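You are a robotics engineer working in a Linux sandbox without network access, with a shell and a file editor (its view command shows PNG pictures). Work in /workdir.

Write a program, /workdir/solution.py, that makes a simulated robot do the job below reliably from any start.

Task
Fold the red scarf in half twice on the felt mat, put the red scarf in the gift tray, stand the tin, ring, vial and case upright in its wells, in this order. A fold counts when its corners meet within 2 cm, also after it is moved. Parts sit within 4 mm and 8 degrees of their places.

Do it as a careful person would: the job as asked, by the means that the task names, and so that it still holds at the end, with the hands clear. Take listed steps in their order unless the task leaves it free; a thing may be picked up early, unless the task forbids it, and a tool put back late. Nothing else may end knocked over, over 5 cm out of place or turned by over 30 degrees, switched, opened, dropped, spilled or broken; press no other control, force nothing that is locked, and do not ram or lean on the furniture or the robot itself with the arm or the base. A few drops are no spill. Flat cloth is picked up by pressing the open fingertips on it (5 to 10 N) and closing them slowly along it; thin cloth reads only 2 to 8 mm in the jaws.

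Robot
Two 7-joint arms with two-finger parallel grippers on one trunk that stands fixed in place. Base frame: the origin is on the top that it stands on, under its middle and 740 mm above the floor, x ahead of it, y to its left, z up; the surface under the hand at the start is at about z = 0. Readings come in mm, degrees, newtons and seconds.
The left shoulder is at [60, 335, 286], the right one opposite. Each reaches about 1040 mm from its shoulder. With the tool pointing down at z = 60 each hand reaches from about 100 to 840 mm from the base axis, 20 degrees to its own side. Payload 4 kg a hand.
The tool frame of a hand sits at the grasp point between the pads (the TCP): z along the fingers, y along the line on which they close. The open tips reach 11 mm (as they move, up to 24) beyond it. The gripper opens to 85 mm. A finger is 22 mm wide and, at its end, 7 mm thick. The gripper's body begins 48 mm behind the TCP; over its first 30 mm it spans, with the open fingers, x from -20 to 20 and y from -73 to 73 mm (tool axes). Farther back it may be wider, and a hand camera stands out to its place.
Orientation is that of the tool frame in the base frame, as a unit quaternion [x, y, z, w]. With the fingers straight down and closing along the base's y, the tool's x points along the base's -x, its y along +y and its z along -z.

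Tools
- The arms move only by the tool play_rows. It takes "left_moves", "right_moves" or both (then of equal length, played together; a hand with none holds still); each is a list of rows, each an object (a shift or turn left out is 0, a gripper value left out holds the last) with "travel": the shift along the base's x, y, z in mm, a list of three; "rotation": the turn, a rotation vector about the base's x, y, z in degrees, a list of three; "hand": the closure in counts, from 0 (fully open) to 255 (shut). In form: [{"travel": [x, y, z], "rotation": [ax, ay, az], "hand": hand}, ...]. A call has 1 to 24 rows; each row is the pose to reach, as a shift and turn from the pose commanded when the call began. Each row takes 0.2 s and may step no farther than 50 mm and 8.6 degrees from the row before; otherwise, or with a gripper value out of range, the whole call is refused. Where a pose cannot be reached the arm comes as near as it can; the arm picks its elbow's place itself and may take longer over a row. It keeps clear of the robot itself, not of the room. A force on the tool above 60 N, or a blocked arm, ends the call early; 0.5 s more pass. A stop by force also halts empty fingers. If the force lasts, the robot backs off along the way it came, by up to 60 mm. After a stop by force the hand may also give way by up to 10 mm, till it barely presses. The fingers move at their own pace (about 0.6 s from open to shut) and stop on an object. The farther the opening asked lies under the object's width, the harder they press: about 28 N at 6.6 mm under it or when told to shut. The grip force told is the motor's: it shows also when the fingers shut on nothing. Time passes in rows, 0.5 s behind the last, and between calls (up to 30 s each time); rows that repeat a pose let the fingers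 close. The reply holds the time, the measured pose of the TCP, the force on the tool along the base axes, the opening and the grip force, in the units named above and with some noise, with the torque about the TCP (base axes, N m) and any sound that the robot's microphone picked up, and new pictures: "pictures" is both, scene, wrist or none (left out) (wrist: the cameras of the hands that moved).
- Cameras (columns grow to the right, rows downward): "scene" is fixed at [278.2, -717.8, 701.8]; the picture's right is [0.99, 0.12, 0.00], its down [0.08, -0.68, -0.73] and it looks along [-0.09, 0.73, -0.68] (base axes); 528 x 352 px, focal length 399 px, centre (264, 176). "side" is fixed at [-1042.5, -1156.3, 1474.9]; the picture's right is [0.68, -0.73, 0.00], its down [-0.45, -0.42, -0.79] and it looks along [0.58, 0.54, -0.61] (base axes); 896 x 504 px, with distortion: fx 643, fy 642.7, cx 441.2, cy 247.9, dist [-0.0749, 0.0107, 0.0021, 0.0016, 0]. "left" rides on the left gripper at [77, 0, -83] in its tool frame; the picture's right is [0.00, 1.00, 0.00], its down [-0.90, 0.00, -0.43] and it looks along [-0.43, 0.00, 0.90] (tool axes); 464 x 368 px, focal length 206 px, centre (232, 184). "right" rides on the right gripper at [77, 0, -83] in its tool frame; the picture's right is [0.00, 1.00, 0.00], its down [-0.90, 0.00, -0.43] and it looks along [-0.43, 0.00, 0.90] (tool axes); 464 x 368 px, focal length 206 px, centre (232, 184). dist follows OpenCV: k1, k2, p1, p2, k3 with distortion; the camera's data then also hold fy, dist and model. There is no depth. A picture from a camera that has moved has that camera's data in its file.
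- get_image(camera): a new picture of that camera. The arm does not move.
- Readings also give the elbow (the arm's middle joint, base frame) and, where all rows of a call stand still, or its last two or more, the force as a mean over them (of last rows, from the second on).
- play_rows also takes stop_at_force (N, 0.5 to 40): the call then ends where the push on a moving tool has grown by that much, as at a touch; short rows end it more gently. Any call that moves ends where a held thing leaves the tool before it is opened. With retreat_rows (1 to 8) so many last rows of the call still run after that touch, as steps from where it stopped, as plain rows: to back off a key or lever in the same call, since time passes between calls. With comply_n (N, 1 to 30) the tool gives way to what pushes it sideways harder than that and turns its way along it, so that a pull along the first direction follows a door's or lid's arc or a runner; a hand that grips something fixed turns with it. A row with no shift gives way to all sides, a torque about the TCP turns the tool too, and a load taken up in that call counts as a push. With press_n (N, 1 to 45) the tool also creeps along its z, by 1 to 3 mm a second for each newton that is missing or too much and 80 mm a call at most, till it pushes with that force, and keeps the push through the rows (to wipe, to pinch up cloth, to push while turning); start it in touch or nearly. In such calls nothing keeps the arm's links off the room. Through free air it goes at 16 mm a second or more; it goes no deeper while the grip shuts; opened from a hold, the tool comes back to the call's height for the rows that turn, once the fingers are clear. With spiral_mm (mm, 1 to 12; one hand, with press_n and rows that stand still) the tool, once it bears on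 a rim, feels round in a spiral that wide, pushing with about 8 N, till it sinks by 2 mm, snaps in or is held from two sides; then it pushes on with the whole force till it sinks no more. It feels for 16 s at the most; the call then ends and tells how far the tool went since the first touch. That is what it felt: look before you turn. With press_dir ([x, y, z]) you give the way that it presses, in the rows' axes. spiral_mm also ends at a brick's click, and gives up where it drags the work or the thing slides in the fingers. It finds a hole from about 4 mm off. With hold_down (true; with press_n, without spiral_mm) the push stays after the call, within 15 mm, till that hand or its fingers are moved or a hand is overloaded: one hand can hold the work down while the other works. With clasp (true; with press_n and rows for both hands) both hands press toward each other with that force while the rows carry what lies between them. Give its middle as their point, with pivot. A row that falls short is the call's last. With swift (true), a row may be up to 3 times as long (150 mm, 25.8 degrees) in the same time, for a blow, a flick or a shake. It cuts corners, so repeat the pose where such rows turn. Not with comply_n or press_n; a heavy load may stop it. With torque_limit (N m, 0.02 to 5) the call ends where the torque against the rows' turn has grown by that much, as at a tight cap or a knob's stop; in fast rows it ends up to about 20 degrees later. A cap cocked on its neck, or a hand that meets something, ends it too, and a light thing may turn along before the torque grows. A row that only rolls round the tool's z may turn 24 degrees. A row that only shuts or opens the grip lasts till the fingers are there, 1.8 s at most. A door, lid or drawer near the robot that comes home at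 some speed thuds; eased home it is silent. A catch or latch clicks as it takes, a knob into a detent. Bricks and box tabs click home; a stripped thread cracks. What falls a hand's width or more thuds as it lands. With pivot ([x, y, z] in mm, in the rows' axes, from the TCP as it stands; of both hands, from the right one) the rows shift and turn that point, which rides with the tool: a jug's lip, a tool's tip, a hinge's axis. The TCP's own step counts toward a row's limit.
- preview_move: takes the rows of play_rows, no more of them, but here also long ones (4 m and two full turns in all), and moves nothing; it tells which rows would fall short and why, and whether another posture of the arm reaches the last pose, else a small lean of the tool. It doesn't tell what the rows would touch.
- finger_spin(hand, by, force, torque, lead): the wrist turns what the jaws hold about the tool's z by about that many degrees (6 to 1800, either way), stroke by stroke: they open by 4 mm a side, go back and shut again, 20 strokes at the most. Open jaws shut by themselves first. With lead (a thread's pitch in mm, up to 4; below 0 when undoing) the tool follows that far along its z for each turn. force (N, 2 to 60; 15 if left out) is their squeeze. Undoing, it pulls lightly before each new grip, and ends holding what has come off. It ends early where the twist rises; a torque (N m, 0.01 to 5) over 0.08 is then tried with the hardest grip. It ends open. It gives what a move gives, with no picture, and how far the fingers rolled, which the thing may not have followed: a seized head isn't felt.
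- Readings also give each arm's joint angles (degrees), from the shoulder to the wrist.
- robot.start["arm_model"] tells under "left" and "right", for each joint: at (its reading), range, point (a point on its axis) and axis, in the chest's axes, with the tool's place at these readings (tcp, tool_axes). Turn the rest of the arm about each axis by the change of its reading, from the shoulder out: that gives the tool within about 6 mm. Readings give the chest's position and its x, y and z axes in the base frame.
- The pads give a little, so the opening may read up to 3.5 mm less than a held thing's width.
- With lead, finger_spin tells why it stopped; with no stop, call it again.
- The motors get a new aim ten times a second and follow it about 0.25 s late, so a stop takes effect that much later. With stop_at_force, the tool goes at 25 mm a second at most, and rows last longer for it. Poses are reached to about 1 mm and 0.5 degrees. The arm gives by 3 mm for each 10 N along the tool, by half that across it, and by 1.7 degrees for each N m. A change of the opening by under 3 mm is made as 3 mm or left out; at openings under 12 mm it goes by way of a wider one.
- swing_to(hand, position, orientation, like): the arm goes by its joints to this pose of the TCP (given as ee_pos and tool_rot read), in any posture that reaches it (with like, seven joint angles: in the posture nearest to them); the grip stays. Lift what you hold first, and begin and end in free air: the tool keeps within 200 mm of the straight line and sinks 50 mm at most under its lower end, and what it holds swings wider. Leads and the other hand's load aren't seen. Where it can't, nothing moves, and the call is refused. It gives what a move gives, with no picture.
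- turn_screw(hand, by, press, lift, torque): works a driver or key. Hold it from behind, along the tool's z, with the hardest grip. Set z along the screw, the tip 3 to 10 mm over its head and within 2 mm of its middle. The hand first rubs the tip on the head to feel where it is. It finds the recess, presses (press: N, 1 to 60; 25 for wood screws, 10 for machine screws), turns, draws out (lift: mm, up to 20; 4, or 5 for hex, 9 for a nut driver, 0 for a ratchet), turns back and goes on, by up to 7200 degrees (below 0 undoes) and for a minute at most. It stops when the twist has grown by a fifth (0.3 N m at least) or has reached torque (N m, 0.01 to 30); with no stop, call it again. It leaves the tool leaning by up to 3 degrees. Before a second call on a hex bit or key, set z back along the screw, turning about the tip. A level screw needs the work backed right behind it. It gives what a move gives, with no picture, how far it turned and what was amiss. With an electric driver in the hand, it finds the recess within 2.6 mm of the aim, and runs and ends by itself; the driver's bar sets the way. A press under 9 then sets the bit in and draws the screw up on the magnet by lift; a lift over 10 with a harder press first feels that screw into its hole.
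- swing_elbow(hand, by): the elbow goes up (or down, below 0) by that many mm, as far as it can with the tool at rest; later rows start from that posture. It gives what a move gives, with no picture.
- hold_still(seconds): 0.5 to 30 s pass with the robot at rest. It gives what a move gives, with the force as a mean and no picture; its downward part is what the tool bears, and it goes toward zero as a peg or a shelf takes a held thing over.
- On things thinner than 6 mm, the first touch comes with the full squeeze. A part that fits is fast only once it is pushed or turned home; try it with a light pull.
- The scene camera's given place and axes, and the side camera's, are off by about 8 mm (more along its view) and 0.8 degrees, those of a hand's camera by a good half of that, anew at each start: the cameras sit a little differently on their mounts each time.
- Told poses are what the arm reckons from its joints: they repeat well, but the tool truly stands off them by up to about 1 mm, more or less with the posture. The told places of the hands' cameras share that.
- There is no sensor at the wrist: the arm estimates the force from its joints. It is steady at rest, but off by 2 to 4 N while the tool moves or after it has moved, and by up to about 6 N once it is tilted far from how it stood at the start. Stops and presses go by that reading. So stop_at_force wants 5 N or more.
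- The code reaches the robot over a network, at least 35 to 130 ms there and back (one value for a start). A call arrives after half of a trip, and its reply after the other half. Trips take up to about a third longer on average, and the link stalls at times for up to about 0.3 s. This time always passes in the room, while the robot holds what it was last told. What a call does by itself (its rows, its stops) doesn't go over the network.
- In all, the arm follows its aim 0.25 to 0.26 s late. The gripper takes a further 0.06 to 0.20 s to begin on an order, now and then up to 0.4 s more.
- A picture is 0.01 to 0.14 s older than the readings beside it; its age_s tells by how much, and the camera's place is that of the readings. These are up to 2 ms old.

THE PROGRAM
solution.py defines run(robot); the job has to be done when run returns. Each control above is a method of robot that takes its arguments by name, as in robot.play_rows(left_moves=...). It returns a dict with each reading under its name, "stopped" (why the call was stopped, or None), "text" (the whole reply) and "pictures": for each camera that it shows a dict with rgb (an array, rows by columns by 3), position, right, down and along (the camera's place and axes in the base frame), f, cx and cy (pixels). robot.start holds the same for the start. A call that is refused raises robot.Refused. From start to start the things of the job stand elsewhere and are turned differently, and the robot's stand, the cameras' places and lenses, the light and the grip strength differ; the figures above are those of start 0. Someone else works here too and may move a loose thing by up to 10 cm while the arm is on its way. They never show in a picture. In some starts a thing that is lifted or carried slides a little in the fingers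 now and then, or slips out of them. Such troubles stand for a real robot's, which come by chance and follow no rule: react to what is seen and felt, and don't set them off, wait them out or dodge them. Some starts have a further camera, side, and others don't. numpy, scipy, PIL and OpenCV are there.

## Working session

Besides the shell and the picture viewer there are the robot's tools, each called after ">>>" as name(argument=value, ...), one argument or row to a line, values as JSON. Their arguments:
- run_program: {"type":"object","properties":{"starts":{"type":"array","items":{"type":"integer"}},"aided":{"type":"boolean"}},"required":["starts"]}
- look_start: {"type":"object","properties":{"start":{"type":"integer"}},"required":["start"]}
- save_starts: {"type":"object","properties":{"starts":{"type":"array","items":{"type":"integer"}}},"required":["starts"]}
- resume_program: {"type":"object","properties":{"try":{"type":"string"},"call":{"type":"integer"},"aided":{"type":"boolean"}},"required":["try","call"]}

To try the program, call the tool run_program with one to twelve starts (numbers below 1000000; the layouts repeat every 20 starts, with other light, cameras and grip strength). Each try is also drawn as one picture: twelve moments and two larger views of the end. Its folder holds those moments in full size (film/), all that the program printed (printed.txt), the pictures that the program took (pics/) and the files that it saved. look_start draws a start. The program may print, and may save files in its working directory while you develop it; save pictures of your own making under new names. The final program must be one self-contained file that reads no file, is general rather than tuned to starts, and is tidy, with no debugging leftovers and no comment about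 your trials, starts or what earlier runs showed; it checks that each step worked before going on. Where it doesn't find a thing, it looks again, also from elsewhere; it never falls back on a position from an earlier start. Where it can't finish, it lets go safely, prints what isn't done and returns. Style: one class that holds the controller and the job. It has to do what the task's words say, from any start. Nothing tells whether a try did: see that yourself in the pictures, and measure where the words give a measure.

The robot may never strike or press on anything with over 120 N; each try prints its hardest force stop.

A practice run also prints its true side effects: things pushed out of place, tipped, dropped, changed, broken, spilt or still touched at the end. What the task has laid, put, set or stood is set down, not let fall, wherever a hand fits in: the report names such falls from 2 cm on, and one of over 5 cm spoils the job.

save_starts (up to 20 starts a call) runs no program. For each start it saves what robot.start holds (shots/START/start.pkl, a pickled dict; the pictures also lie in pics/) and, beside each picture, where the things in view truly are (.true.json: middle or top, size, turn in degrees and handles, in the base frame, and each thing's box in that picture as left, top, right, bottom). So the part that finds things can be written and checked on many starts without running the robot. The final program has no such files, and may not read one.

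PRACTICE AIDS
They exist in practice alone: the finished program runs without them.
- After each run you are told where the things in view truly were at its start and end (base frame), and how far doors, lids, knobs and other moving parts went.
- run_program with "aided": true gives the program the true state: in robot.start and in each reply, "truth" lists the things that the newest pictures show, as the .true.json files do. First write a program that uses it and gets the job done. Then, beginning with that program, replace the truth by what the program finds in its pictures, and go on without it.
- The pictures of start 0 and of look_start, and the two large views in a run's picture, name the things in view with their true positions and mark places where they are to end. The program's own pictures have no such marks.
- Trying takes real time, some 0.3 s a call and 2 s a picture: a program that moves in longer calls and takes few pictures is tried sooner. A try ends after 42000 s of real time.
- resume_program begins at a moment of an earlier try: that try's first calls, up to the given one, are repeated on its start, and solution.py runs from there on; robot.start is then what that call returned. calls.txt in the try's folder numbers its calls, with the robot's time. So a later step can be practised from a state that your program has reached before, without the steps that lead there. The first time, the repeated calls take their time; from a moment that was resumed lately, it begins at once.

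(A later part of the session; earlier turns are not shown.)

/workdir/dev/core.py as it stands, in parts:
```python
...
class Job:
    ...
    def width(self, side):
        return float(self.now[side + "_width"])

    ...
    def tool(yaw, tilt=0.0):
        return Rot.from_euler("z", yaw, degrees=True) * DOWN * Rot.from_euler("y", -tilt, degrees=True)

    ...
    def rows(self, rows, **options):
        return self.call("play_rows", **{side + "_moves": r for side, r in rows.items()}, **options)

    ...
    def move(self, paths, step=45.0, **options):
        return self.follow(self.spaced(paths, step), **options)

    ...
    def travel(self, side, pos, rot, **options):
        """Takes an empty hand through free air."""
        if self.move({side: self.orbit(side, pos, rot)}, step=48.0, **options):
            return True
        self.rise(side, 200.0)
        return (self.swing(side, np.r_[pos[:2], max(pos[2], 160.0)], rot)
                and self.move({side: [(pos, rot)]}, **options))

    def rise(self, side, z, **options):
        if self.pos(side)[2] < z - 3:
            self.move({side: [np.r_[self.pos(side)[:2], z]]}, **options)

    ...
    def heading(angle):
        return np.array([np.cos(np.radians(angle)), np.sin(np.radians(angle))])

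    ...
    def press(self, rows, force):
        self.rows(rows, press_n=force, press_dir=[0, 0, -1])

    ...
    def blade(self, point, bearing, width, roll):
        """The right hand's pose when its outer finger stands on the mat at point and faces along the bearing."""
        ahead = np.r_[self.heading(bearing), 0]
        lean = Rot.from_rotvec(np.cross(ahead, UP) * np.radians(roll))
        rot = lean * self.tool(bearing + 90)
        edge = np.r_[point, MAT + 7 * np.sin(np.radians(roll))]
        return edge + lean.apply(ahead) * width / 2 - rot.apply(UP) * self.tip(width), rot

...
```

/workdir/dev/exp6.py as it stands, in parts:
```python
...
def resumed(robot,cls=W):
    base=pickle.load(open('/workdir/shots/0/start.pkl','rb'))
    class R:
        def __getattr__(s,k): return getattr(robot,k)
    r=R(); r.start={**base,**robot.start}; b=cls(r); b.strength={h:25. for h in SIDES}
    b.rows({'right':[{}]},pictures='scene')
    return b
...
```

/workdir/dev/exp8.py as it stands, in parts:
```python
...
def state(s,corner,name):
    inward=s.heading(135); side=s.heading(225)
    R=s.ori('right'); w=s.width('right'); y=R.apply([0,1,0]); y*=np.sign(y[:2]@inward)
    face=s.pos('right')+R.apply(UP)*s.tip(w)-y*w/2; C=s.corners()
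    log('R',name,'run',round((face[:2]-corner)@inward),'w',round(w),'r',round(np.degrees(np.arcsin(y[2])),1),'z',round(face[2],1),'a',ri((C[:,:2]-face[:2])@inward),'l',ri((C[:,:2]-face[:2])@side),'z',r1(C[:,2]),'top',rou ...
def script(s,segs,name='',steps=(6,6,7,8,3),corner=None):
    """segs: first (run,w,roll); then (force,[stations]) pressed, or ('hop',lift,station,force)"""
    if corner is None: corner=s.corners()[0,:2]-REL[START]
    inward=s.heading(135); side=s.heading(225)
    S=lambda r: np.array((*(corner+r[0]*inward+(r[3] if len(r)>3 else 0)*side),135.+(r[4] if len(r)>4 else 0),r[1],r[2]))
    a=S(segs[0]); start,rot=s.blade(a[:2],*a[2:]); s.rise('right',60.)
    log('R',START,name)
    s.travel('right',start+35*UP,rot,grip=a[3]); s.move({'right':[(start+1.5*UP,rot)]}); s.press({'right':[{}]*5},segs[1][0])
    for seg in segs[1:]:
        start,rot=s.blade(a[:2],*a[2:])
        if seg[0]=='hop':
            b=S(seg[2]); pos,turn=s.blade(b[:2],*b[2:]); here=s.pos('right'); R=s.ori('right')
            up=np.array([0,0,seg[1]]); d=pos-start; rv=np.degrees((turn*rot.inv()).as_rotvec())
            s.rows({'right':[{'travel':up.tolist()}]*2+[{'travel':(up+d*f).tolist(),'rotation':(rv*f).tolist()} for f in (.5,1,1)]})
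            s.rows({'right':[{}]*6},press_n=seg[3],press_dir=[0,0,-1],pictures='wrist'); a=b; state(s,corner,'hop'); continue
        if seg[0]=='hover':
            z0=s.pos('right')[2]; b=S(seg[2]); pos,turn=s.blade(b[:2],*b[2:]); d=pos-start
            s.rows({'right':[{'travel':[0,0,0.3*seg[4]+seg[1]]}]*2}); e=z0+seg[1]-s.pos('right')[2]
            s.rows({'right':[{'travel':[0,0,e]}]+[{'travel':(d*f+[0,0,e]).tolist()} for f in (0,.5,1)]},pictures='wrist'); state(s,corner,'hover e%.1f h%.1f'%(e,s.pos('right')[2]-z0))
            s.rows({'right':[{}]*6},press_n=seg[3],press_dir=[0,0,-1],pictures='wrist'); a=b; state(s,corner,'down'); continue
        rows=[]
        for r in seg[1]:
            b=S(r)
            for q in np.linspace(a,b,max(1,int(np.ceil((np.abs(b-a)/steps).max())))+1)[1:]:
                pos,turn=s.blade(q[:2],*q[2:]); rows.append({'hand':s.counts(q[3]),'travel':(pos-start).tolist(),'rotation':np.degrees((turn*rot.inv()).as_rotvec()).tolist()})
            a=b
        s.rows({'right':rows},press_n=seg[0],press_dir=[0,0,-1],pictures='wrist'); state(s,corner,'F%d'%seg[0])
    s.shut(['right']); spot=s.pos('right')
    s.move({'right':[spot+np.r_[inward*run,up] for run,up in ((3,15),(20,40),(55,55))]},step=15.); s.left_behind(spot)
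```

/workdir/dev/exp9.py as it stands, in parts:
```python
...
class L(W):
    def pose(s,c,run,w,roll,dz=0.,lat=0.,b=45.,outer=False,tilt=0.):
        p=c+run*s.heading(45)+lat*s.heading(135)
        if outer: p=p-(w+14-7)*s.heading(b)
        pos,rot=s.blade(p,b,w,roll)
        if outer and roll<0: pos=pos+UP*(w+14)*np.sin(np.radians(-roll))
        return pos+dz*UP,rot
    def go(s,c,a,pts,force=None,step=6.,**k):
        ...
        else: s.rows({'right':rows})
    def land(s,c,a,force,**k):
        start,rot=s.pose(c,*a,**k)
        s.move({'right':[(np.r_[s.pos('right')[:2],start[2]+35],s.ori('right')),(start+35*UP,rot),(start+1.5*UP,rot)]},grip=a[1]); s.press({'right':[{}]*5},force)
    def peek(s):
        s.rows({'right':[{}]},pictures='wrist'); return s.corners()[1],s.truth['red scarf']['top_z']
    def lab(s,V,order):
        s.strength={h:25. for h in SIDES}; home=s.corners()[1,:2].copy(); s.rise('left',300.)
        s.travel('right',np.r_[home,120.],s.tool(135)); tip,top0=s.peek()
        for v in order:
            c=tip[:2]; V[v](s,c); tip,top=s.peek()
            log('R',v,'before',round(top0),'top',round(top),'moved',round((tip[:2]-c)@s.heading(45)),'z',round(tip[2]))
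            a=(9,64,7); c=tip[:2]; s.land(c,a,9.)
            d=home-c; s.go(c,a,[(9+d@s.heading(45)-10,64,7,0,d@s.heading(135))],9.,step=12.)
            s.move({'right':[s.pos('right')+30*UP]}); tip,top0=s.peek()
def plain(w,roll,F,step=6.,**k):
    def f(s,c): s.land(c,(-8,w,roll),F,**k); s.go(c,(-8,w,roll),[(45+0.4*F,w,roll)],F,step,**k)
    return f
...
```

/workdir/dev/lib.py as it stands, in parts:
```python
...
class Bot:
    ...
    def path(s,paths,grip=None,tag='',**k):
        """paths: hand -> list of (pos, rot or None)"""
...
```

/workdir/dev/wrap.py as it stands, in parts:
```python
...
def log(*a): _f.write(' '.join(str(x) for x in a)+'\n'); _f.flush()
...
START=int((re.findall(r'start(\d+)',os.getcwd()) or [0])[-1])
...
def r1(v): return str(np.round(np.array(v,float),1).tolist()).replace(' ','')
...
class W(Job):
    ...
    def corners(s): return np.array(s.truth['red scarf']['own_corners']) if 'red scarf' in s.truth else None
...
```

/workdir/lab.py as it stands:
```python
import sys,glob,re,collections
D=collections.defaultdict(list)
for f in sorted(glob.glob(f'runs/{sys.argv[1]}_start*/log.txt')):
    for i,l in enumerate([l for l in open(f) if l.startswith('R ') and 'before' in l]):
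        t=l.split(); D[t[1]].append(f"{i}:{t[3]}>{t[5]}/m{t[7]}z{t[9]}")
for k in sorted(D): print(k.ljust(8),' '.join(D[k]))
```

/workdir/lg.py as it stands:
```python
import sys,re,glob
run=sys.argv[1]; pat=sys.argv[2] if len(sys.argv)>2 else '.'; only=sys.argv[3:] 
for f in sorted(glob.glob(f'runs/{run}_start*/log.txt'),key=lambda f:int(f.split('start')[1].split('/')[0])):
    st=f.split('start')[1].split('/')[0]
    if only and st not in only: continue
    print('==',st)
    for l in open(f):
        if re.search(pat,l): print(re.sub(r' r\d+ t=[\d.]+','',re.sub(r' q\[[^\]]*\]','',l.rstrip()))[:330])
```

```bash
cd /workdir; python3 - <<'E'
s=open('dev/exp9.py').read()
a=s.index("    def land("); b=s.index("    def peek(")
s=s[:a]+"""    def land(s,c,a,force,**k):
        start,rot=s.pose(c,*a,**k)
        s.move({'right':[np.r_[s.pos('right')[:2],start[2]+30],(start+30*UP,rot),start+28*UP,start+2.5*UP]},step=14.,grip=a[1]); s.press({'right':[{}]*5},force)
"""+s[b:]
s=s.replace("s.rise('left',300.)\n","""mid=s.corners()[:,:2].mean(0)+[15,15]
        s.travel('left',np.r_[mid,120.],s.tool(225),grip=40.); s.move({'left':[np.r_[mid,MAT+s.tip(40)+3]]},step=20.); s.rows({'left':[{}]*5},press_n=14.,press_dir=[0,0,-1])
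""")
s=s.replace("d@s.heading(45)-10,","d@s.heading(45)-9,")
s+="""
def runup(w,roll,F,step,back):
    def f(s,c): s.land(c,(-back,w,roll),F); s.go(c,(-back,w,roll),[(45+0.4*F,w,roll)],F,step)
    return f
def bump2(w,roll,h,step=6.):
    def f(s,c):
        s.land(c,(-8,w,roll),6.); s.go(c,(-8,w,roll),[(8,w,roll),(16,w,roll,h)],None,step); tip,top=s.peek()
        log('B h',h,'tip',r1([(tip[:2]-c)@s.heading(45),tip[2]]),'hand',r1(s.pos('right')-s.pose(c,16,w,roll)[0]),top)
        s.go(c,(16,w,roll,h),[(28,w,roll)],None,step); s.go(c,(28,w,roll),[(48,w,roll)],8.)
    return f
"""
open('dev/exp9.py','w').write(s)
E
cat > solution.py <<'E'
import sys; sys.path.insert(0,'/workdir/dev')
from exp9 import *
V={'std':plain(64,8,12),'f15':runup(64,8,12,15.,25),'f25':runup(64,8,12,27.,30),'f45':runup(64,8,12,46.,40),'f45wide':runup(85,6,10,46.,40),'bump5':bump2(85,4.5,5.),'bump8':bump2(85,4.5,8.),'f25short':runup(64,8,12,29.,8)}
def run(robot):
    k=START//20; names=list(V); L(robot).lab(V,[names[(k+i*(1,3,5)[k%3])%8] for i in range(8)])
E
```

```text
(no output)
```

>>> run_program(
  starts=[0,20,40,60,80,100,120,140],
  aided=true,
)

```text
start 0: the program ran to its end; ended at 135 s after 85 calls; force stops 0; side effects: neckerchief is still touched; picture: runs/128_start0/film.png
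truly, at the start (base frame, mm): red scarf middle [400.0, 353.0, 3.0], its own corners [[220.0, 533.0, 3.0], [220.0, 173.0, 3.0], [580.0, 173.0, 3.0], [580.0, 533.0, 3.0]], 100% lying open; felt mat top [460.0, 373.0, 3.0], turned 90.0 degrees; gift tray top [292.0, -37.0, 4.0], turned 90.0 degrees; hair pin tin middle [81.0, -224.0, 13.0], turned -163.0 degrees; wooden scarf ring middle [187.0, -309.0, 13.0], turned 4.0 degrees; glitter vial middle [101.0, -143.0, 21.0], turned -26.0 degrees; brooch case middle [392.0, -306.0, 15.0], turned -133.0 degrees; small wicker basket middle [504.0, -78.0, 20.0], turned -91.0 degrees; gift tray middle [292.0, -77.0, 15.0], turned -90.0 degrees; bare hair stick middle [232.0, -446.0, 22.0], turned -90.0 degrees
truly, at the end (base frame, mm): red scarf middle [325.0, 282.0, 4.0], its own corners [[137.0, 439.0, 0.0], [220.0, 173.0, 8.0], [490.0, 104.0, 3.0], [497.0, 464.0, 3.0]], 89% lying open; felt mat top [460.0, 373.0, 3.0], turned 90.0 degrees; gift tray top [292.0, -37.0, 4.0], turned 90.0 degrees; hair pin tin middle [81.0, -224.0, 13.0], turned -163.0 degrees; wooden scarf ring middle [187.0, -309.0, 13.0], turned 4.0 degrees; glitter vial middle [101.0, -143.0, 21.0], turned -26.0 degrees; brooch case middle [392.0, -306.0, 15.0], turned -133.0 degrees; gift tray middle [292.0, -77.0, 15.0], turned -90.0 degrees; small wicker basket middle [504.0, -78.0, 20.0], turned -91.0 degrees; folded teal t-shirt middle [345.0, 768.0, 31.0], turned -89.0 degrees; folded teal t-shirt middle [355.0, 772.0, 10.0], turned -91.0 degrees

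start 20: the program ran to its end; ended at 136 s after 85 calls; force stops 0; side effects: neckerchief is still touched; picture: runs/128_start20/film.png
truly, at the start (base frame, mm): red scarf middle [400.0, 353.0, 3.0], its own corners [[220.0, 533.0, 3.0], [220.0, 173.0, 3.0], [580.0, 173.0, 3.0], [580.0, 533.0, 3.0]], 100% lying open; felt mat top [460.0, 373.0, 3.0], turned 90.0 degrees; gift tray top [292.0, -38.0, 4.0], turned 90.0 degrees; hair pin tin middle [81.0, -224.0, 13.0], turned -163.0 degrees; wooden scarf ring middle [187.0, -309.0, 13.0], turned 4.0 degrees; glitter vial middle [101.0, -143.0, 21.0], turned -26.0 degrees; brooch case middle [392.0, -306.0, 15.0], turned -133.0 degrees; small wicker basket middle [504.0, -79.0, 20.0], turned -91.0 degrees; gift tray middle [292.0, -78.0, 15.0], turned -90.0 degrees; hair stick pattern card middle [619.0, -645.0, 133.0], turned -90.0 degrees; bare hair stick middle [232.0, -447.0, 22.0], turned -90.0 degrees; bare hair stick middle [232.0, -485.0, 22.0], turned -90.0 degrees
truly, at the end (base frame, mm): red scarf middle [379.0, 340.0, 6.0], its own corners [[216.0, 488.0, 3.0], [261.0, 211.0, 3.0], [472.0, 149.0, 3.0], [573.0, 493.0, 3.0]], 75% lying open; felt mat top [460.0, 373.0, 3.0], turned 90.0 degrees; gift tray top [292.0, -38.0, 4.0], turned 90.0 degrees; hair pin tin middle [81.0, -224.0, 13.0], turned -163.0 degrees; wooden scarf ring middle [187.0, -309.0, 13.0], turned 4.0 degrees; glitter vial middle [101.0, -143.0, 21.0], turned -26.0 degrees; brooch case middle [392.0, -306.0, 15.0], turned -133.0 degrees; gift tray middle [292.0, -78.0, 15.0], turned -90.0 degrees; small wicker basket middle [504.0, -79.0, 20.0], turned -91.0 degrees; folded teal t-shirt middle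 [345.0, 768.0, 31.0], turned -89.0 degrees; folded teal t-shirt middle [355.0, 772.0, 10.0], turned -91.0 degrees

start 40: the program ran to its end; ended at 147 s after 85 calls; force stops 0; side effects: neckerchief is still touched; picture: runs/128_start40/film.png
truly, at the start (base frame, mm): red scarf middle [400.0, 353.0, 3.0], its own corners [[220.0, 533.0, 3.0], [220.0, 173.0, 3.0], [580.0, 173.0, 3.0], [580.0, 533.0, 3.0]], 100% lying open; felt mat top [460.0, 373.0, 3.0], turned 90.0 degrees; gift tray top [292.0, -37.0, 4.0], turned 90.0 degrees; hair pin tin middle [81.0, -224.0, 13.0], turned -163.0 degrees; wooden scarf ring middle [187.0, -309.0, 13.0], turned 4.0 degrees; glitter vial middle [101.0, -143.0, 21.0], turned -26.0 degrees; brooch case middle [392.0, -306.0, 15.0], turned -133.0 degrees; small wicker basket middle [504.0, -78.0, 20.0], turned -91.0 degrees; gift tray middle [292.0, -77.0, 15.0], turned -90.0 degrees
truly, at the end (base frame, mm): red scarf middle [366.0, 328.0, 7.0], its own corners [[202.0, 436.0, 3.0], [266.0, 215.0, 4.0], [453.0, 169.0, 3.0], [550.0, 474.0, 11.0]], 61% lying open; felt mat top [460.0, 373.0, 3.0], turned 90.0 degrees; gift tray top [292.0, -37.0, 4.0], turned 90.0 degrees; hair pin tin middle [81.0, -224.0, 13.0], turned -163.0 degrees; wooden scarf ring middle [187.0, -309.0, 13.0], turned 4.0 degrees; glitter vial middle [101.0, -143.0, 21.0], turned -26.0 degrees; brooch case middle [392.0, -306.0, 15.0], turned -133.0 degrees; gift tray middle [292.0, -77.0, 15.0], turned -90.0 degrees; small wicker basket middle [504.0, -78.0, 20.0], turned -91.0 degrees; folded teal t-shirt middle [345.0, 768.0, 31.0], turned -89.0 degrees; folded teal t-shirt middle [355.0, 772.0, 10.0], turned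 -91.0 degrees

start 60: the program ran to its end; ended at 134 s after 85 calls; force stops 0; side effects: neckerchief is still touched; picture: runs/128_start60/film.png
truly, at the start (base frame, mm): red scarf middle [400.0, 353.0, 3.0], its own corners [[220.0, 533.0, 3.0], [220.0, 173.0, 3.0], [580.0, 173.0, 3.0], [580.0, 533.0, 3.0]], 100% lying open; felt mat top [460.0, 373.0, 3.0], turned 90.0 degrees; gift tray top [292.0, -38.0, 4.0], turned 90.0 degrees; hair pin tin middle [81.0, -224.0, 13.0], turned -163.0 degrees; wooden scarf ring middle [187.0, -309.0, 13.0], turned 4.0 degrees; glitter vial middle [101.0, -143.0, 21.0], turned -26.0 degrees; brooch case middle [392.0, -306.0, 15.0], turned -133.0 degrees; small wicker basket middle [504.0, -79.0, 20.0], turned -91.0 degrees; gift tray middle [292.0, -78.0, 15.0], turned -90.0 degrees; hair stick pattern card middle [619.0, -645.0, 133.0], turned -90.0 degrees; bare hair stick middle [232.0, -447.0, 22.0], turned -90.0 degrees; bare hair stick middle [232.0, -485.0, 22.0], turned -90.0 degrees; stick rest middle [210.0, -485.0, 11.0], turned -90.0 degrees
truly, at the end (base frame, mm): red scarf middle [318.0, 271.0, 6.0], its own corners [[166.0, 447.0, 0.0], [249.0, 206.0, 13.0], [439.0, 67.0, 3.0], [508.0, 417.0, 3.0]], 77% lying open; felt mat top [460.0, 373.0, 3.0], turned 90.0 degrees; gift tray top [292.0, -38.0, 4.0], turned 90.0 degrees; hair pin tin middle [81.0, -224.0, 13.0], turned -163.0 degrees; wooden scarf ring middle [187.0, -309.0, 13.0], turned 4.0 degrees; glitter vial middle [101.0, -143.0, 21.0], turned -26.0 degrees; brooch case middle [392.0, -306.0, 15.0], turned -133.0 degrees; gift tray middle [292.0, -78.0, 15.0], turned -90.0 degrees; small wicker basket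 middle [504.0, -79.0, 20.0], turned -91.0 degrees; folded teal t-shirt middle [345.0, 768.0, 31.0], turned -89.0 degrees; folded teal t-shirt middle [355.0, 772.0, 10.0], turned -91.0 degrees

start 80: the program ran to its end; ended at 137 s after 85 calls; force stops 0; side effects: neckerchief is still touched; picture: runs/128_start80/film.png
truly, at the start (base frame, mm): red scarf middle [400.0, 353.0, 3.0], its own corners [[220.0, 533.0, 3.0], [220.0, 173.0, 3.0], [580.0, 173.0, 3.0], [580.0, 533.0, 3.0]], 100% lying open; felt mat top [460.0, 373.0, 3.0], turned 90.0 degrees; gift tray top [292.0, -37.0, 4.0], turned 90.0 degrees; hair pin tin middle [81.0, -224.0, 13.0], turned -163.0 degrees; wooden scarf ring middle [187.0, -309.0, 13.0], turned 4.0 degrees; glitter vial middle [101.0, -143.0, 21.0], turned -26.0 degrees; brooch case middle [392.0, -306.0, 15.0], turned -133.0 degrees; small wicker basket middle [504.0, -78.0, 20.0], turned -91.0 degrees; gift tray middle [292.0, -77.0, 15.0], turned -90.0 degrees; bare hair stick middle [232.0, -446.0, 22.0], turned -90.0 degrees
truly, at the end (base frame, mm): red scarf middle [336.0, 291.0, 4.0], its own corners [[148.0, 450.0, 0.0], [230.0, 170.0, 3.0], [509.0, 115.0, 3.0], [507.0, 475.0, 3.0]], 92% lying open; felt mat top [460.0, 373.0, 3.0], turned 90.0 degrees; gift tray top [292.0, -37.0, 4.0], turned 90.0 degrees; hair pin tin middle [81.0, -224.0, 13.0], turned -163.0 degrees; wooden scarf ring middle [187.0, -309.0, 13.0], turned 4.0 degrees; glitter vial middle [101.0, -143.0, 21.0], turned -26.0 degrees; brooch case middle [392.0, -306.0, 15.0], turned -133.0 degrees; gift tray middle [292.0, -77.0, 15.0], turned -90.0 degrees; small wicker basket middle [504.0, -78.0, 20.0],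 turned -91.0 degrees; folded teal t-shirt middle [345.0, 768.0, 31.0], turned -89.0 degrees; folded teal t-shirt middle [355.0, 772.0, 10.0], turned -91.0 degrees

start 100: the program ran to its end; ended at 137 s after 85 calls; force stops 0; side effects: neckerchief is still touched; picture: runs/128_start100/film.png
truly, at the start (base frame, mm): red scarf middle [400.0, 353.0, 3.0], its own corners [[220.0, 533.0, 3.0], [220.0, 173.0, 3.0], [580.0, 173.0, 3.0], [580.0, 533.0, 3.0]], 100% lying open; felt mat top [460.0, 373.0, 3.0], turned 90.0 degrees; gift tray top [292.0, -37.0, 4.0], turned 90.0 degrees; hair pin tin middle [81.0, -224.0, 13.0], turned -163.0 degrees; wooden scarf ring middle [187.0, -309.0, 13.0], turned 4.0 degrees; glitter vial middle [101.0, -143.0, 21.0], turned -26.0 degrees; brooch case middle [392.0, -306.0, 15.0], turned -133.0 degrees; small wicker basket middle [504.0, -78.0, 20.0], turned -91.0 degrees; gift tray middle [292.0, -77.0, 15.0], turned -90.0 degrees
truly, at the end (base frame, mm): red scarf middle [378.0, 322.0, 7.0], its own corners [[206.0, 416.0, 3.0], [266.0, 208.0, 3.0], [451.0, 153.0, 3.0], [549.0, 489.0, 11.0]], 64% lying open; felt mat top [460.0, 373.0, 3.0], turned 90.0 degrees; gift tray top [292.0, -37.0, 4.0], turned 90.0 degrees; hair pin tin middle [81.0, -224.0, 13.0], turned -163.0 degrees; wooden scarf ring middle [187.0, -309.0, 13.0], turned 4.0 degrees; glitter vial middle [101.0, -143.0, 21.0], turned -26.0 degrees; brooch case middle [392.0, -306.0, 15.0], turned -133.0 degrees; gift tray middle [292.0, -77.0, 15.0], turned -90.0 degrees; small wicker basket middle [504.0, -78.0, 20.0], turned -91.0 degrees; folded teal t-shirt middle [345.0, 768.0, 31.0], turned -89.0 degrees; folded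 teal t-shirt middle [355.0, 772.0, 10.0], turned -91.0 degrees

start 120: the program ran to its end; ended at 135 s after 85 calls; force stops 0; side effects: neckerchief is still touched; picture: runs/128_start120/film.png
truly, at the start (base frame, mm): red scarf middle [400.0, 353.0, 3.0], its own corners [[220.0, 533.0, 3.0], [220.0, 173.0, 3.0], [580.0, 173.0, 3.0], [580.0, 533.0, 3.0]], 100% lying open; felt mat top [460.0, 373.0, 3.0], turned 90.0 degrees; gift tray top [292.0, -37.0, 4.0], turned 90.0 degrees; hair pin tin middle [81.0, -224.0, 13.0], turned -163.0 degrees; wooden scarf ring middle [187.0, -309.0, 13.0], turned 4.0 degrees; glitter vial middle [101.0, -143.0, 21.0], turned -26.0 degrees; brooch case middle [392.0, -306.0, 15.0], turned -133.0 degrees; small wicker basket middle [504.0, -78.0, 20.0], turned -91.0 degrees; gift tray middle [292.0, -77.0, 15.0], turned -90.0 degrees; bare hair stick middle [232.0, -446.0, 22.0], turned -90.0 degrees
truly, at the end (base frame, mm): red scarf middle [393.0, 345.0, 5.0], its own corners [[209.0, 479.0, 3.0], [284.0, 247.0, 3.0], [529.0, 162.0, 3.0], [565.0, 518.0, 3.0]], 78% lying open; felt mat top [460.0, 373.0, 3.0], turned 90.0 degrees; gift tray top [292.0, -37.0, 4.0], turned 90.0 degrees; hair pin tin middle [81.0, -224.0, 13.0], turned -163.0 degrees; wooden scarf ring middle [187.0, -309.0, 13.0], turned 4.0 degrees; glitter vial middle [101.0, -143.0, 21.0], turned -26.0 degrees; brooch case middle [392.0, -306.0, 15.0], turned -133.0 degrees; gift tray middle [292.0, -77.0, 15.0], turned -90.0 degrees; small wicker basket middle [504.0, -78.0, 20.0], turned -91.0 degrees; folded teal t-shirt middle [345.0, 768.0, 31.0], turned -89.0 degrees; folded teal t-shirt middle [355.0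, 772.0, 10.0], turned -91.0 degrees

start 140: the program ran to its end; ended at 129 s after 85 calls; force stops 0; side effects: neckerchief is still touched; picture: runs/128_start140/film.png
truly, at the start (base frame, mm): red scarf middle [400.0, 353.0, 3.0], its own corners [[220.0, 533.0, 3.0], [220.0, 173.0, 3.0], [580.0, 173.0, 3.0], [580.0, 533.0, 3.0]], 100% lying open; felt mat top [460.0, 373.0, 3.0], turned 90.0 degrees; gift tray top [292.0, -37.0, 4.0], turned 90.0 degrees; hair pin tin middle [81.0, -224.0, 13.0], turned -163.0 degrees; wooden scarf ring middle [187.0, -309.0, 13.0], turned 4.0 degrees; glitter vial middle [101.0, -143.0, 21.0], turned -26.0 degrees; brooch case middle [392.0, -306.0, 15.0], turned -133.0 degrees; small wicker basket middle [504.0, -78.0, 20.0], turned -91.0 degrees; gift tray middle [292.0, -77.0, 15.0], turned -90.0 degrees; bare hair stick middle [232.0, -446.0, 22.0], turned -90.0 degrees
truly, at the end (base frame, mm): red scarf middle [361.0, 322.0, 7.0], its own corners [[229.0, 469.0, 3.0], [241.0, 196.0, 3.0], [404.0, 140.0, 3.0], [550.0, 458.0, 3.0]], 63% lying open; felt mat top [460.0, 373.0, 3.0], turned 90.0 degrees; gift tray top [292.0, -37.0, 4.0], turned 90.0 degrees; hair pin tin middle [81.0, -224.0, 13.0], turned -163.0 degrees; wooden scarf ring middle [187.0, -309.0, 13.0], turned 4.0 degrees; glitter vial middle [101.0, -143.0, 21.0], turned -26.0 degrees; brooch case middle [392.0, -306.0, 15.0], turned -133.0 degrees; gift tray middle [292.0, -77.0, 15.0], turned -90.0 degrees; small wicker basket middle [504.0, -78.0, 20.0], turned -91.0 degrees; folded teal t-shirt middle [345.0, 768.0, 31.0], turned -89.0 degrees; folded teal t-shirt middle [355.0, 772.0, 10.0], turned -91.0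 degrees
```

```bash
cd /workdir; python3 lab.py 128; cat runs/128_start*/log.txt | grep '^B' | sort
```

```text
bump5    5:20>26/m49z22 0:3>21/m40z3 7:17>33/m45z3 2:10>18/m45z12 4:14>25/m49z7 7:42>42/m52z5 2:19>29/m45z10 3:12>24/m52z3
bump8    6:21>22/m58z12 5:17>30/m52z3 0:3>20/m33z3 5:17>26/m45z3 7:27>37/m33z3 4:30>26/m25z3 3:18>29/m47z4 6:18>25/m47z10
f15      1:3>3/m45z3 4:16>26/m45z9 3:26>38/m53z3 6:38>52/m43z8 0:3>3/m44z3 3:27>32/m59z5 6:22>30/m49z3 7:19>30/m49z5
f25      2:10>29/m45z3 1:9>23/m49z7 4:21>31/m47z3 1:11>21/m45z21 3:9>25/m46z7 0:3>23/m44z3 7:27>52/m55z10 2:10>21/m47z3
f25short 7:12>28/m52z8 2:9>20/m57z15 1:8>24/m47z10 0:3>12/m45z3 2:9>26/m49z3 1:29>27/m56z5 4:19>31/m46z5 1:10>27/m45z11
f45      3:15>31/m51z17 6:41>49/m52z5 5:23>28/m52z3 4:18>28/m43z27 6:25>32/m45z4 5:41>43/m43z8 0:3>13/m45z4 5:16>30/m46z11
f45wide  4:19>31/m46z20 3:20>34/m47z13 6:17>31/m47z5 7:44>41/m42z6 1:3>3/m45z3 2:26>39/m56z3 1:8>33/m49z4 0:3>13/m45z3
std      0:3>3/m45z3 7:42>32/m55z5 2:26>28/m45z17 3:13>28/m47z4 5:38>37/m9z5 6:42>42/m42z4 5:18>31/m53z3 4:19>30/m21z3
B h 5.0 tip [10.6,3.0] hand [-0.7,0.1,-0.3] 3.0
B h 5.0 tip [15.6,5.0] hand [-0.3,-0.1,0.5] 20.0
B h 5.0 tip [16.3,12.0] hand [-0.1,-0.6,1.9] 20.0
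B h 5.0 tip [17.0,14.0] hand [-0.2,-0.1,2.1] 16.0
B h 5.0 tip [17.7,9.0] hand [0.1,0.2,0.7] 18.0
B h 5.0 tip [18.4,22.0] hand [-0.3,0.1,0.2] 22.0
B h 5.0 tip [22.6,6.0] hand [0.6,0.2,1.5] 23.0
B h 5.0 tip [23.3,7.0] hand [-0.3,-0.4,1.2] 42.0
B h 8.0 tip [11.3,3.0] hand [0.4,0.7,4.3] 32.0
B h 8.0 tip [17.0,11.0] hand [0.0,0.0,3.4] 23.0
B h 8.0 tip [17.7,9.0] hand [0.7,0.0,3.8] 18.0
B h 8.0 tip [18.4,12.0] hand [-0.2,0.5,2.3] 21.0
B h 8.0 tip [21.9,5.0] hand [-0.1,0.0,3.2] 25.0
B h 8.0 tip [29.0,22.0] hand [0.0,-0.1,4.9] 22.0
B h 8.0 tip [7.8,3.0] hand [-0.1,0.5,4.4] 3.0
B h 8.0 tip [8.5,3.0] hand [-1.7,-2.3,3.1] 27.0
```

```bash
cd /workdir
python3 - <<'E'
s=open('dev/exp8.py').read()
s=s.replace("np.abs(b-a)/steps)","np.abs(b-a)/(steps if len(seg)<3 else (seg[2]*.7072,)*2+steps[2:]))")
open('dev/exp8.py','w').write(s)
E
cat > solution.py <<'E'
import sys; sys.path.insert(0,'/workdir/dev')
from exp8 import *
def run(robot):
    D=[(-32,64,8),(12,[(44,64,8)],39),(12,[(76,32,8),(96,12,0),(102,6,0)])]
    script(resumed(robot),D,'D')
E
```

```text
(no output)
```

>>> resume_program(
  try="055_start560",
  call=52,
  aided=true,
)

```text
start 560: the program ran to its end; ended at 139 s after 11 calls; force stops 0; side effects: neckerchief is still touched; picture: runs/129_start560/film.png
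truly, at the start (base frame, mm): red scarf middle [400.0, 353.0, 3.0], its own corners [[220.0, 533.0, 3.0], [220.0, 173.0, 3.0], [580.0, 173.0, 3.0], [580.0, 533.0, 3.0]], 100% lying open; felt mat top [460.0, 373.0, 3.0], turned 90.0 degrees; gift tray top [292.0, -38.0, 4.0], turned 90.0 degrees; hair pin tin middle [81.0, -224.0, 13.0], turned -163.0 degrees; wooden scarf ring middle [187.0, -309.0, 13.0], turned 4.0 degrees; glitter vial middle [101.0, -143.0, 21.0], turned -26.0 degrees; brooch case middle [392.0, -306.0, 15.0], turned -133.0 degrees; small wicker basket middle [504.0, -79.0, 20.0], turned -91.0 degrees; gift tray middle [292.0, -78.0, 15.0], turned -90.0 degrees; bare hair stick middle [232.0, -447.0, 22.0], turned -90.0 degrees
truly, at the end (base frame, mm): red scarf middle [352.0, 263.0, 28.0], its own corners [[354.0, 257.0, 55.0], [406.0, 210.0, 3.0], [352.0, 256.0, 54.0], [354.0, 257.0, 53.0]], 21% lying open; felt mat top [460.0, 373.0, 3.0], turned 90.0 degrees; gift tray top [292.0, -38.0, 4.0], turned 90.0 degrees; hair pin tin middle [81.0, -224.0, 13.0], turned -163.0 degrees; wooden scarf ring middle [187.0, -309.0, 13.0], turned 4.0 degrees; glitter vial middle [101.0, -143.0, 21.0], turned -26.0 degrees; brooch case middle [392.0, -306.0, 15.0], turned -133.0 degrees; small wicker basket middle [504.0, -79.0, 20.0], turned -91.0 degrees; gift tray middle [292.0, -78.0, 15.0], turned -90.0 degrees; folded teal t-shirt middle [345.0, 768.0, 31.0], turned -89.0 degrees; folded teal t-shirt middle [355.0, 772.0, 10.0], turned -91.0 degrees
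```

>>> resume_program(
  try="109_start49",
  call=52,
  aided=true,
)

```text
start 49: the program ran to its end; ended at 137 s after 10 calls; force stops 0; side effects: neckerchief is still touched; picture: runs/130_start49/film.png
truly, at the start (base frame, mm): red scarf middle [350.0, -97.0, 3.0], its own corners [[170.0, 83.0, 3.0], [170.0, -277.0, 3.0], [530.0, -277.0, 3.0], [530.0, 83.0, 3.0]], 100% lying open; felt mat top [410.0, -77.0, 3.0], turned 90.0 degrees; gift tray top [242.0, -487.0, 4.0], turned 90.0 degrees; hair pin tin middle [11.0, -748.0, 13.0], turned 102.0 degrees; wooden scarf ring middle [230.0, -786.0, 13.0], turned 177.0 degrees; glitter vial middle [86.0, -677.0, 21.0], turned -39.0 degrees; brooch case middle [464.0, -746.0, 15.0], turned -91.0 degrees; small wicker basket middle [462.0, -536.0, 20.0], turned -96.0 degrees; gift tray middle [242.0, -527.0, 15.0], turned -90.0 degrees
truly, at the end (base frame, mm): red scarf middle [351.0, -46.0, 34.0], its own corners [[362.0, -47.0, 58.0], [360.0, -49.0, 56.0], [358.0, -51.0, 56.0], [355.0, -54.0, 58.0]], 13% lying open; felt mat top [410.0, -77.0, 3.0], turned 90.0 degrees; gift tray top [242.0, -487.0, 4.0], turned 90.0 degrees; hair pin tin middle [11.0, -748.0, 13.0], turned 102.0 degrees; wooden scarf ring middle [230.0, -786.0, 13.0], turned 177.0 degrees; glitter vial middle [86.0, -677.0, 21.0], turned -39.0 degrees; brooch case middle [464.0, -746.0, 15.0], turned -91.0 degrees; folded teal t-shirt middle [295.0, 318.0, 31.0], turned -89.0 degrees; folded teal t-shirt middle [305.0, 322.0, 10.0], turned -91.0 degrees; teal t-shirt middle [598.0, 402.0, 40.0], its own corners (two of the hem, then the upper outer ends) [[519.0, 397.0, 9.0], [591.0, 406.0, 9.0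], [647.0, 304.0, 9.0], [543.0, 479.0, 9.0]], the middle of its top edge [682.0, 380.0, 13.0], 20% lying open; wicker basket middle [595.0, 393.0, 45.0], turned -90.0 degrees
```

>>> resume_program(
  try="109_start51",
  call=52,
  aided=true,
)

```text
start 51: the program ran to its end; ended at 125 s after 9 calls; force stops 0; side effects: neckerchief is still touched; picture: runs/131_start51/film.png
truly, at the start (base frame, mm): red scarf middle [400.0, 53.0, 3.0], its own corners [[220.0, 233.0, 3.0], [220.0, -127.0, 3.0], [580.0, -127.0, 3.0], [580.0, 233.0, 3.0]], 100% lying open; felt mat top [460.0, 73.0, 3.0], turned 90.0 degrees; gift tray top [292.0, -337.0, 4.0], turned 90.0 degrees; hair pin tin middle [389.0, -616.0, 13.0], turned -72.0 degrees; wooden scarf ring middle [167.0, -580.0, 13.0], turned 93.0 degrees; glitter vial middle [100.0, -637.0, 21.0], turned 35.0 degrees; brooch case middle [513.0, -626.0, 15.0], turned 39.0 degrees; bare hair stick middle [232.0, -822.0, 22.0], turned -90.0 degrees; bare hair stick middle [232.0, -784.0, 22.0], turned -90.0 degrees; bare hair stick middle [232.0, -746.0, 22.0], turned -90.0 degrees; stick rest middle [210.0, -785.0, 11.0], turned -90.0 degrees; spacer bead middle [160.0, -930.0, 8.0], turned -90.0 degrees; pearl bead middle [210.0, -930.0, 11.0], turned -90.0 degrees; pearl bead middle [260.0, -930.0, 11.0], turned -90.0 degrees; bead tray middle [210.0, -1030.0, 5.0], turned -90.0 degrees
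truly, at the end (base frame, mm): red scarf middle [350.0, 38.0, 29.0], its own corners [[360.0, 36.0, 57.0], [405.0, -22.0, 3.0], [350.0, 26.0, 52.0], [356.0, 33.0, 53.0]], 21% lying open; felt mat top [460.0, 73.0, 3.0], turned 90.0 degrees; gift tray top [292.0, -337.0, 4.0], turned 90.0 degrees; hair pin tin middle [389.0, -616.0, 13.0], turned -72.0 degrees; wooden scarf ring middle [167.0, -580.0, 13.0], turned 93.0 degrees; glitter vial middle [100.0, -637.0, 21.0], turned 35.0 degrees; brooch case middle [513.0, -626.0, 15.0], turned 39.0 degrees; folded teal t-shirt middle [345.0, 468.0, 31.0], turned -89.0 degrees; folded teal t-shirt middle [355.0, 472.0, 10.0], turned -91.0 degrees
```

>>> resume_program(
  try="109_start52",
  call=52,
  aided=true,
)

```text
start 52: the program ran to its end; ended at 129 s after 9 calls; force stops 0; side effects: neckerchief is still touched; picture: runs/132_start52/film.png
truly, at the start (base frame, mm): red scarf middle [350.0, 3.0, 3.0], its own corners [[170.0, 183.0, 3.0], [170.0, -177.0, 3.0], [530.0, -177.0, 3.0], [530.0, 183.0, 3.0]], 100% lying open; felt mat top [410.0, 23.0, 3.0], turned 90.0 degrees; gift tray top [242.0, -388.0, 4.0], turned 90.0 degrees; hair pin tin middle [75.0, -614.0, 13.0], turned 163.0 degrees; wooden scarf ring middle [369.0, -690.0, 13.0], turned 30.0 degrees; glitter vial middle [468.0, -695.0, 21.0], turned -77.0 degrees; brooch case middle [290.0, -664.0, 15.0], turned -11.0 degrees; bare hair stick middle [182.0, -797.0, 22.0], turned -90.0 degrees; bare hair stick middle [182.0, -835.0, 22.0], turned -90.0 degrees; bare hair stick middle [182.0, -873.0, 22.0], turned -90.0 degrees; stick rest middle [160.0, -835.0, 11.0], turned -90.0 degrees; pearl bead middle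 [210.0, -980.0, 11.0], turned -90.0 degrees; pearl bead middle [160.0, -980.0, 11.0], turned -90.0 degrees; spacer bead middle [110.0, -980.0, 8.0], turned -90.0 degrees; bead tray middle [160.0, -1080.0, 5.0], turned -90.0 degrees; gift tray middle [242.0, -428.0, 15.0], turned -90.0 degrees
truly, at the end (base frame, mm): red scarf middle [350.0, 38.0, 30.0], its own corners [[358.0, 29.0, 56.0], [366.0, 32.0, 51.0], [362.0, 33.0, 53.0], [355.0, 26.0, 56.0]], 15% lying open; felt mat top [410.0, 23.0, 3.0], turned 90.0 degrees; gift tray top [242.0, -388.0, 4.0], turned 90.0 degrees; hair pin tin middle [75.0, -614.0, 13.0], turned 163.0 degrees; wooden scarf ring middle [369.0, -690.0, 13.0], turned 30.0 degrees; glitter vial middle [468.0, -695.0, 21.0], turned -77.0 degrees; brooch case middle [290.0, -664.0, 15.0], turned -11.0 degrees; folded teal t-shirt middle [295.0, 418.0, 31.0], turned -89.0 degrees; folded teal t-shirt middle [305.0, 422.0, 10.0], turned -91.0 degrees; teal t-shirt middle [598.0, 502.0, 40.0], its own corners (two of the hem, then the upper outer ends) [[519.0, 497.0, 9.0], [591.0, 506.0, 9.0], [647.0, 403.0, 9.0], [543.0, 579.0, 9.0]], the middle of its top edge [682.0, 479.0, 13.0], 20% lying open; wicker basket middle [595.0, 492.0, 45.0], turned -90.0 degrees
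```

```bash
cd /workdir; for r in 129 130 131 132; do python3 lg.py $r '^R'; done
```

```text
== 560
R 560 D
R F12 run 33 w 68 r 6.1 z 4.6 a [1,1,1,1] l [1,-2,2,1] z [5.0,3.0,4.0,3.0] top 27
R F12 run 99 w 6 r -0.4 z 4.8 a [1,-2,1,1] l [1,-1,2,1] z [6.0,3.0,5.0,5.0] top 43
R lifted 1 w2.4 [[-12,12],[40,-35],[-14,11],[-12,12]] z [55,3,54,53] max 87 top 92 op 0.21
== 49
R 49 D
R F12 run 36 w 66 r 6.8 z 4.5 a [1,2,1,1] l [-4,-1,3,5] z [6.0,3.0,4.0,5.0] top 32
R F12 run 99 w 6 r -0.1 z 4.8 a [1,1,1,1] l [-5,-2,2,5] z [7.0,5.0,5.0,6.0] top 41
R lifted 0 w2.9 [[3,4],[1,2],[-1,-2],[-4,-4]] z [58,56,56,58] max 10 top 92 op 0.14
== 51
R 51 D
R F12 run 36 w 66 r 6.7 z 4.7 a [0,0,0,0] l [-4,6,9,0] z [6.0,3.0,4.0,3.0] top 32
R F12 run 101 w 6 r 0.0 z 4.8 a [1,-3,1,0] l [-4,7,10,1] z [8.0,3.0,4.0,5.0] top 43
R lifted 1 w1.9 [[-8,18],[37,-40],[-18,8],[-12,15]] z [57,3,52,53] max 91 top 92 op 0.21
== 52
R 52 D
R F12 run 36 w 66 r 6.6 z 5.1 a [2,-1,1,1] l [3,-5,-2,5] z [4.0,3.0,4.0,4.0] top 30
R F12 run 100 w 7 r 0.0 z 4.7 a [1,-1,2,2] l [4,-4,-1,9] z [8.0,3.0,5.0,8.0] top 41
R lifted 0 w2.5 [[-2,-1],[6,2],[2,3],[-5,-4]] z [56,51,53,56] max 13 top 89 op 0.15
```

```bash
cd /workdir
python3 - <<'E'
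s=open('dev/exp8.py').read()
s=s.replace("""        if seg[0]=='hover':""","""        if seg[0]=='step':   # ('step',depth,w,roll,force)
            R=s.ori('right'); w=s.width('right'); y=R.apply([0,1,0]); y*=np.sign(y[:2]@inward)
            run=((s.pos('right')+R.apply(UP)*s.tip(w)-y*w/2)[:2]-corner)@inward
            a=S((run+seg[1],seg[2],seg[3])); pos,turn=s.blade(a[:2],*a[2:]); back=s.blade(*(lambda b:(b[:2],*b[2:]))(S((run-2,seg[2],seg[3]))))[0]
            s.move({'right':[(back+2*UP,turn),back+12*UP,pos+12*UP,pos+3*UP]},step=6.)
            s.rows({'right':[{}]*6},press_n=seg[4],press_dir=[0,0,-1],pictures='wrist'); state(s,corner,'step'); continue
        if seg[0]=='hover':""")
open('dev/exp8.py','w').write(s)
E
cat > solution.py <<'E'
import sys; sys.path.insert(0,'/workdir/dev')
from exp8 import *
def run(robot):
    d=(7,11)[RUN%2]
    E=[(-6,64,12),(8,[(14,64,12)]),('step',d,64,13,13),(13,[(50,64,13)]),(12,[(76,32,9),(96,12,0),(102,6,0)])]
    script(resumed(robot),E,'E%d'%d)
E
```

```text
(no output)
```

>>> resume_program(
  try="055_start560",
  call=52,
  aided=true,
)

```text
start 560: the program ran to its end; ended at 147 s after 16 calls; force stops 0; side effects: neckerchief is still touched; picture: runs/133_start560/film.png
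truly, at the start (base frame, mm): red scarf middle [400.0, 353.0, 3.0], its own corners [[220.0, 533.0, 3.0], [220.0, 173.0, 3.0], [580.0, 173.0, 3.0], [580.0, 533.0, 3.0]], 100% lying open; felt mat top [460.0, 373.0, 3.0], turned 90.0 degrees; gift tray top [292.0, -38.0, 4.0], turned 90.0 degrees; hair pin tin middle [81.0, -224.0, 13.0], turned -163.0 degrees; wooden scarf ring middle [187.0, -309.0, 13.0], turned 4.0 degrees; glitter vial middle [101.0, -143.0, 21.0], turned -26.0 degrees; brooch case middle [392.0, -306.0, 15.0], turned -133.0 degrees; small wicker basket middle [504.0, -79.0, 20.0], turned -91.0 degrees; gift tray middle [292.0, -78.0, 15.0], turned -90.0 degrees; bare hair stick middle [232.0, -447.0, 22.0], turned -90.0 degrees
truly, at the end (base frame, mm): red scarf middle [364.0, 253.0, 16.0], its own corners [[375.0, 233.0, 74.0], [423.0, 190.0, 3.0], [368.0, 228.0, 37.0], [373.0, 233.0, 56.0]], 22% lying open; felt mat top [460.0, 373.0, 3.0], turned 90.0 degrees; gift tray top [292.0, -38.0, 4.0], turned 90.0 degrees; hair pin tin middle [81.0, -224.0, 13.0], turned -163.0 degrees; wooden scarf ring middle [187.0, -309.0, 13.0], turned 4.0 degrees; glitter vial middle [101.0, -143.0, 21.0], turned -26.0 degrees; brooch case middle [392.0, -306.0, 15.0], turned -133.0 degrees; small wicker basket middle [504.0, -79.0, 20.0], turned -91.0 degrees; gift tray middle [292.0, -78.0, 15.0], turned -90.0 degrees; folded teal t-shirt middle [345.0, 768.0, 31.0], turned -89.0 degrees; folded teal t-shirt middle [355.0, 772.0, 10.0], turned -91.0 degrees
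```

>>> resume_program(
  try="055_start560",
  call=52,
  aided=true,
)

```text
start 560: the program ran to its end; ended at 148 s after 16 calls; force stops 0; side effects: neckerchief is still touched; picture: runs/134_start560/film.png
truly, at the start (base frame, mm): red scarf middle [400.0, 353.0, 3.0], its own corners [[220.0, 533.0, 3.0], [220.0, 173.0, 3.0], [580.0, 173.0, 3.0], [580.0, 533.0, 3.0]], 100% lying open; felt mat top [460.0, 373.0, 3.0], turned 90.0 degrees; gift tray top [292.0, -38.0, 4.0], turned 90.0 degrees; hair pin tin middle [81.0, -224.0, 13.0], turned -163.0 degrees; wooden scarf ring middle [187.0, -309.0, 13.0], turned 4.0 degrees; glitter vial middle [101.0, -143.0, 21.0], turned -26.0 degrees; brooch case middle [392.0, -306.0, 15.0], turned -133.0 degrees; small wicker basket middle [504.0, -79.0, 20.0], turned -91.0 degrees; gift tray middle [292.0, -78.0, 15.0], turned -90.0 degrees; bare hair stick middle [232.0, -447.0, 22.0], turned -90.0 degrees
truly, at the end (base frame, mm): red scarf middle [356.0, 262.0, 12.0], its own corners [[343.0, 241.0, 48.0], [420.0, 200.0, 3.0], [414.0, 199.0, 4.0], [372.0, 245.0, 30.0]], 23% lying open; felt mat top [460.0, 373.0, 3.0], turned 90.0 degrees; gift tray top [292.0, -38.0, 4.0], turned 90.0 degrees; hair pin tin middle [81.0, -224.0, 13.0], turned -163.0 degrees; wooden scarf ring middle [187.0, -309.0, 13.0], turned 4.0 degrees; glitter vial middle [101.0, -143.0, 21.0], turned -26.0 degrees; brooch case middle [392.0, -306.0, 15.0], turned -133.0 degrees; small wicker basket middle [504.0, -79.0, 20.0], turned -91.0 degrees; gift tray middle [292.0, -78.0, 15.0], turned -90.0 degrees; folded teal t-shirt middle [345.0, 768.0, 31.0], turned -89.0 degrees; folded teal t-shirt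 middle [355.0, 772.0, 10.0], turned -91.0 degrees
```

```bash
cd /workdir; for r in 133 134; do python3 lg.py $r '^R'; done
```

```text
== 560
R 560 E11
R F8 run 7 w 66 r 10.8 z 5.1 a [1,0,-1,0] l [1,-1,2,0] z [4.0,3.0,3.0,3.0] top 26
R step run 21 w 67 r 13.9 z -5.1 a [14,0,16,15] l [1,-2,0,-3] z [9.0,3.0,4.0,6.0] top 33
R F13 run 50 w 70 r 14.1 z -10.2 a [6,5,18,11] l [2,-3,2,-1] z [20.0,3.0,13.0,16.0] top 42
R F12 run 66 w 86 r 0.9 z -8.9 a [18,13,22,14] l [9,-2,4,6] z [39.0,3.0,16.0,32.0] top 53
R lifted 1 w2.0 [[-10,12],[38,-31],[-17,7],[-12,12]] z [74,3,37,56] max 96 top 74 op 0.22
== 560
R 560 E7
R F8 run 8 w 66 r 10.8 z 5.1 a [0,0,0,0] l [0,-2,2,-1] z [5.0,3.0,3.0,3.0] top 26
R step run 17 w 68 r 13.8 z -4.6 a [14,4,1,2] l [1,-3,-1,-4] z [9.0,3.0,3.0,3.0] top 28
R F13 run 50 w 70 r 14.0 z -11.4 a [5,12,10,10] l [8,-3,-1,-5] z [35.0,3.0,3.0,3.0] top 45
R F12 run 63 w 88 r 0.8 z -10.0 a [35,18,16,18] l [4,-3,-1,-5] z [42.0,3.0,3.0,3.0] top 49
R lifted 1 w2.0 [[-44,20],[33,-21],[27,-22],[-15,24]] z [48,3,4,30] max 98 top 48 op 0.23
```

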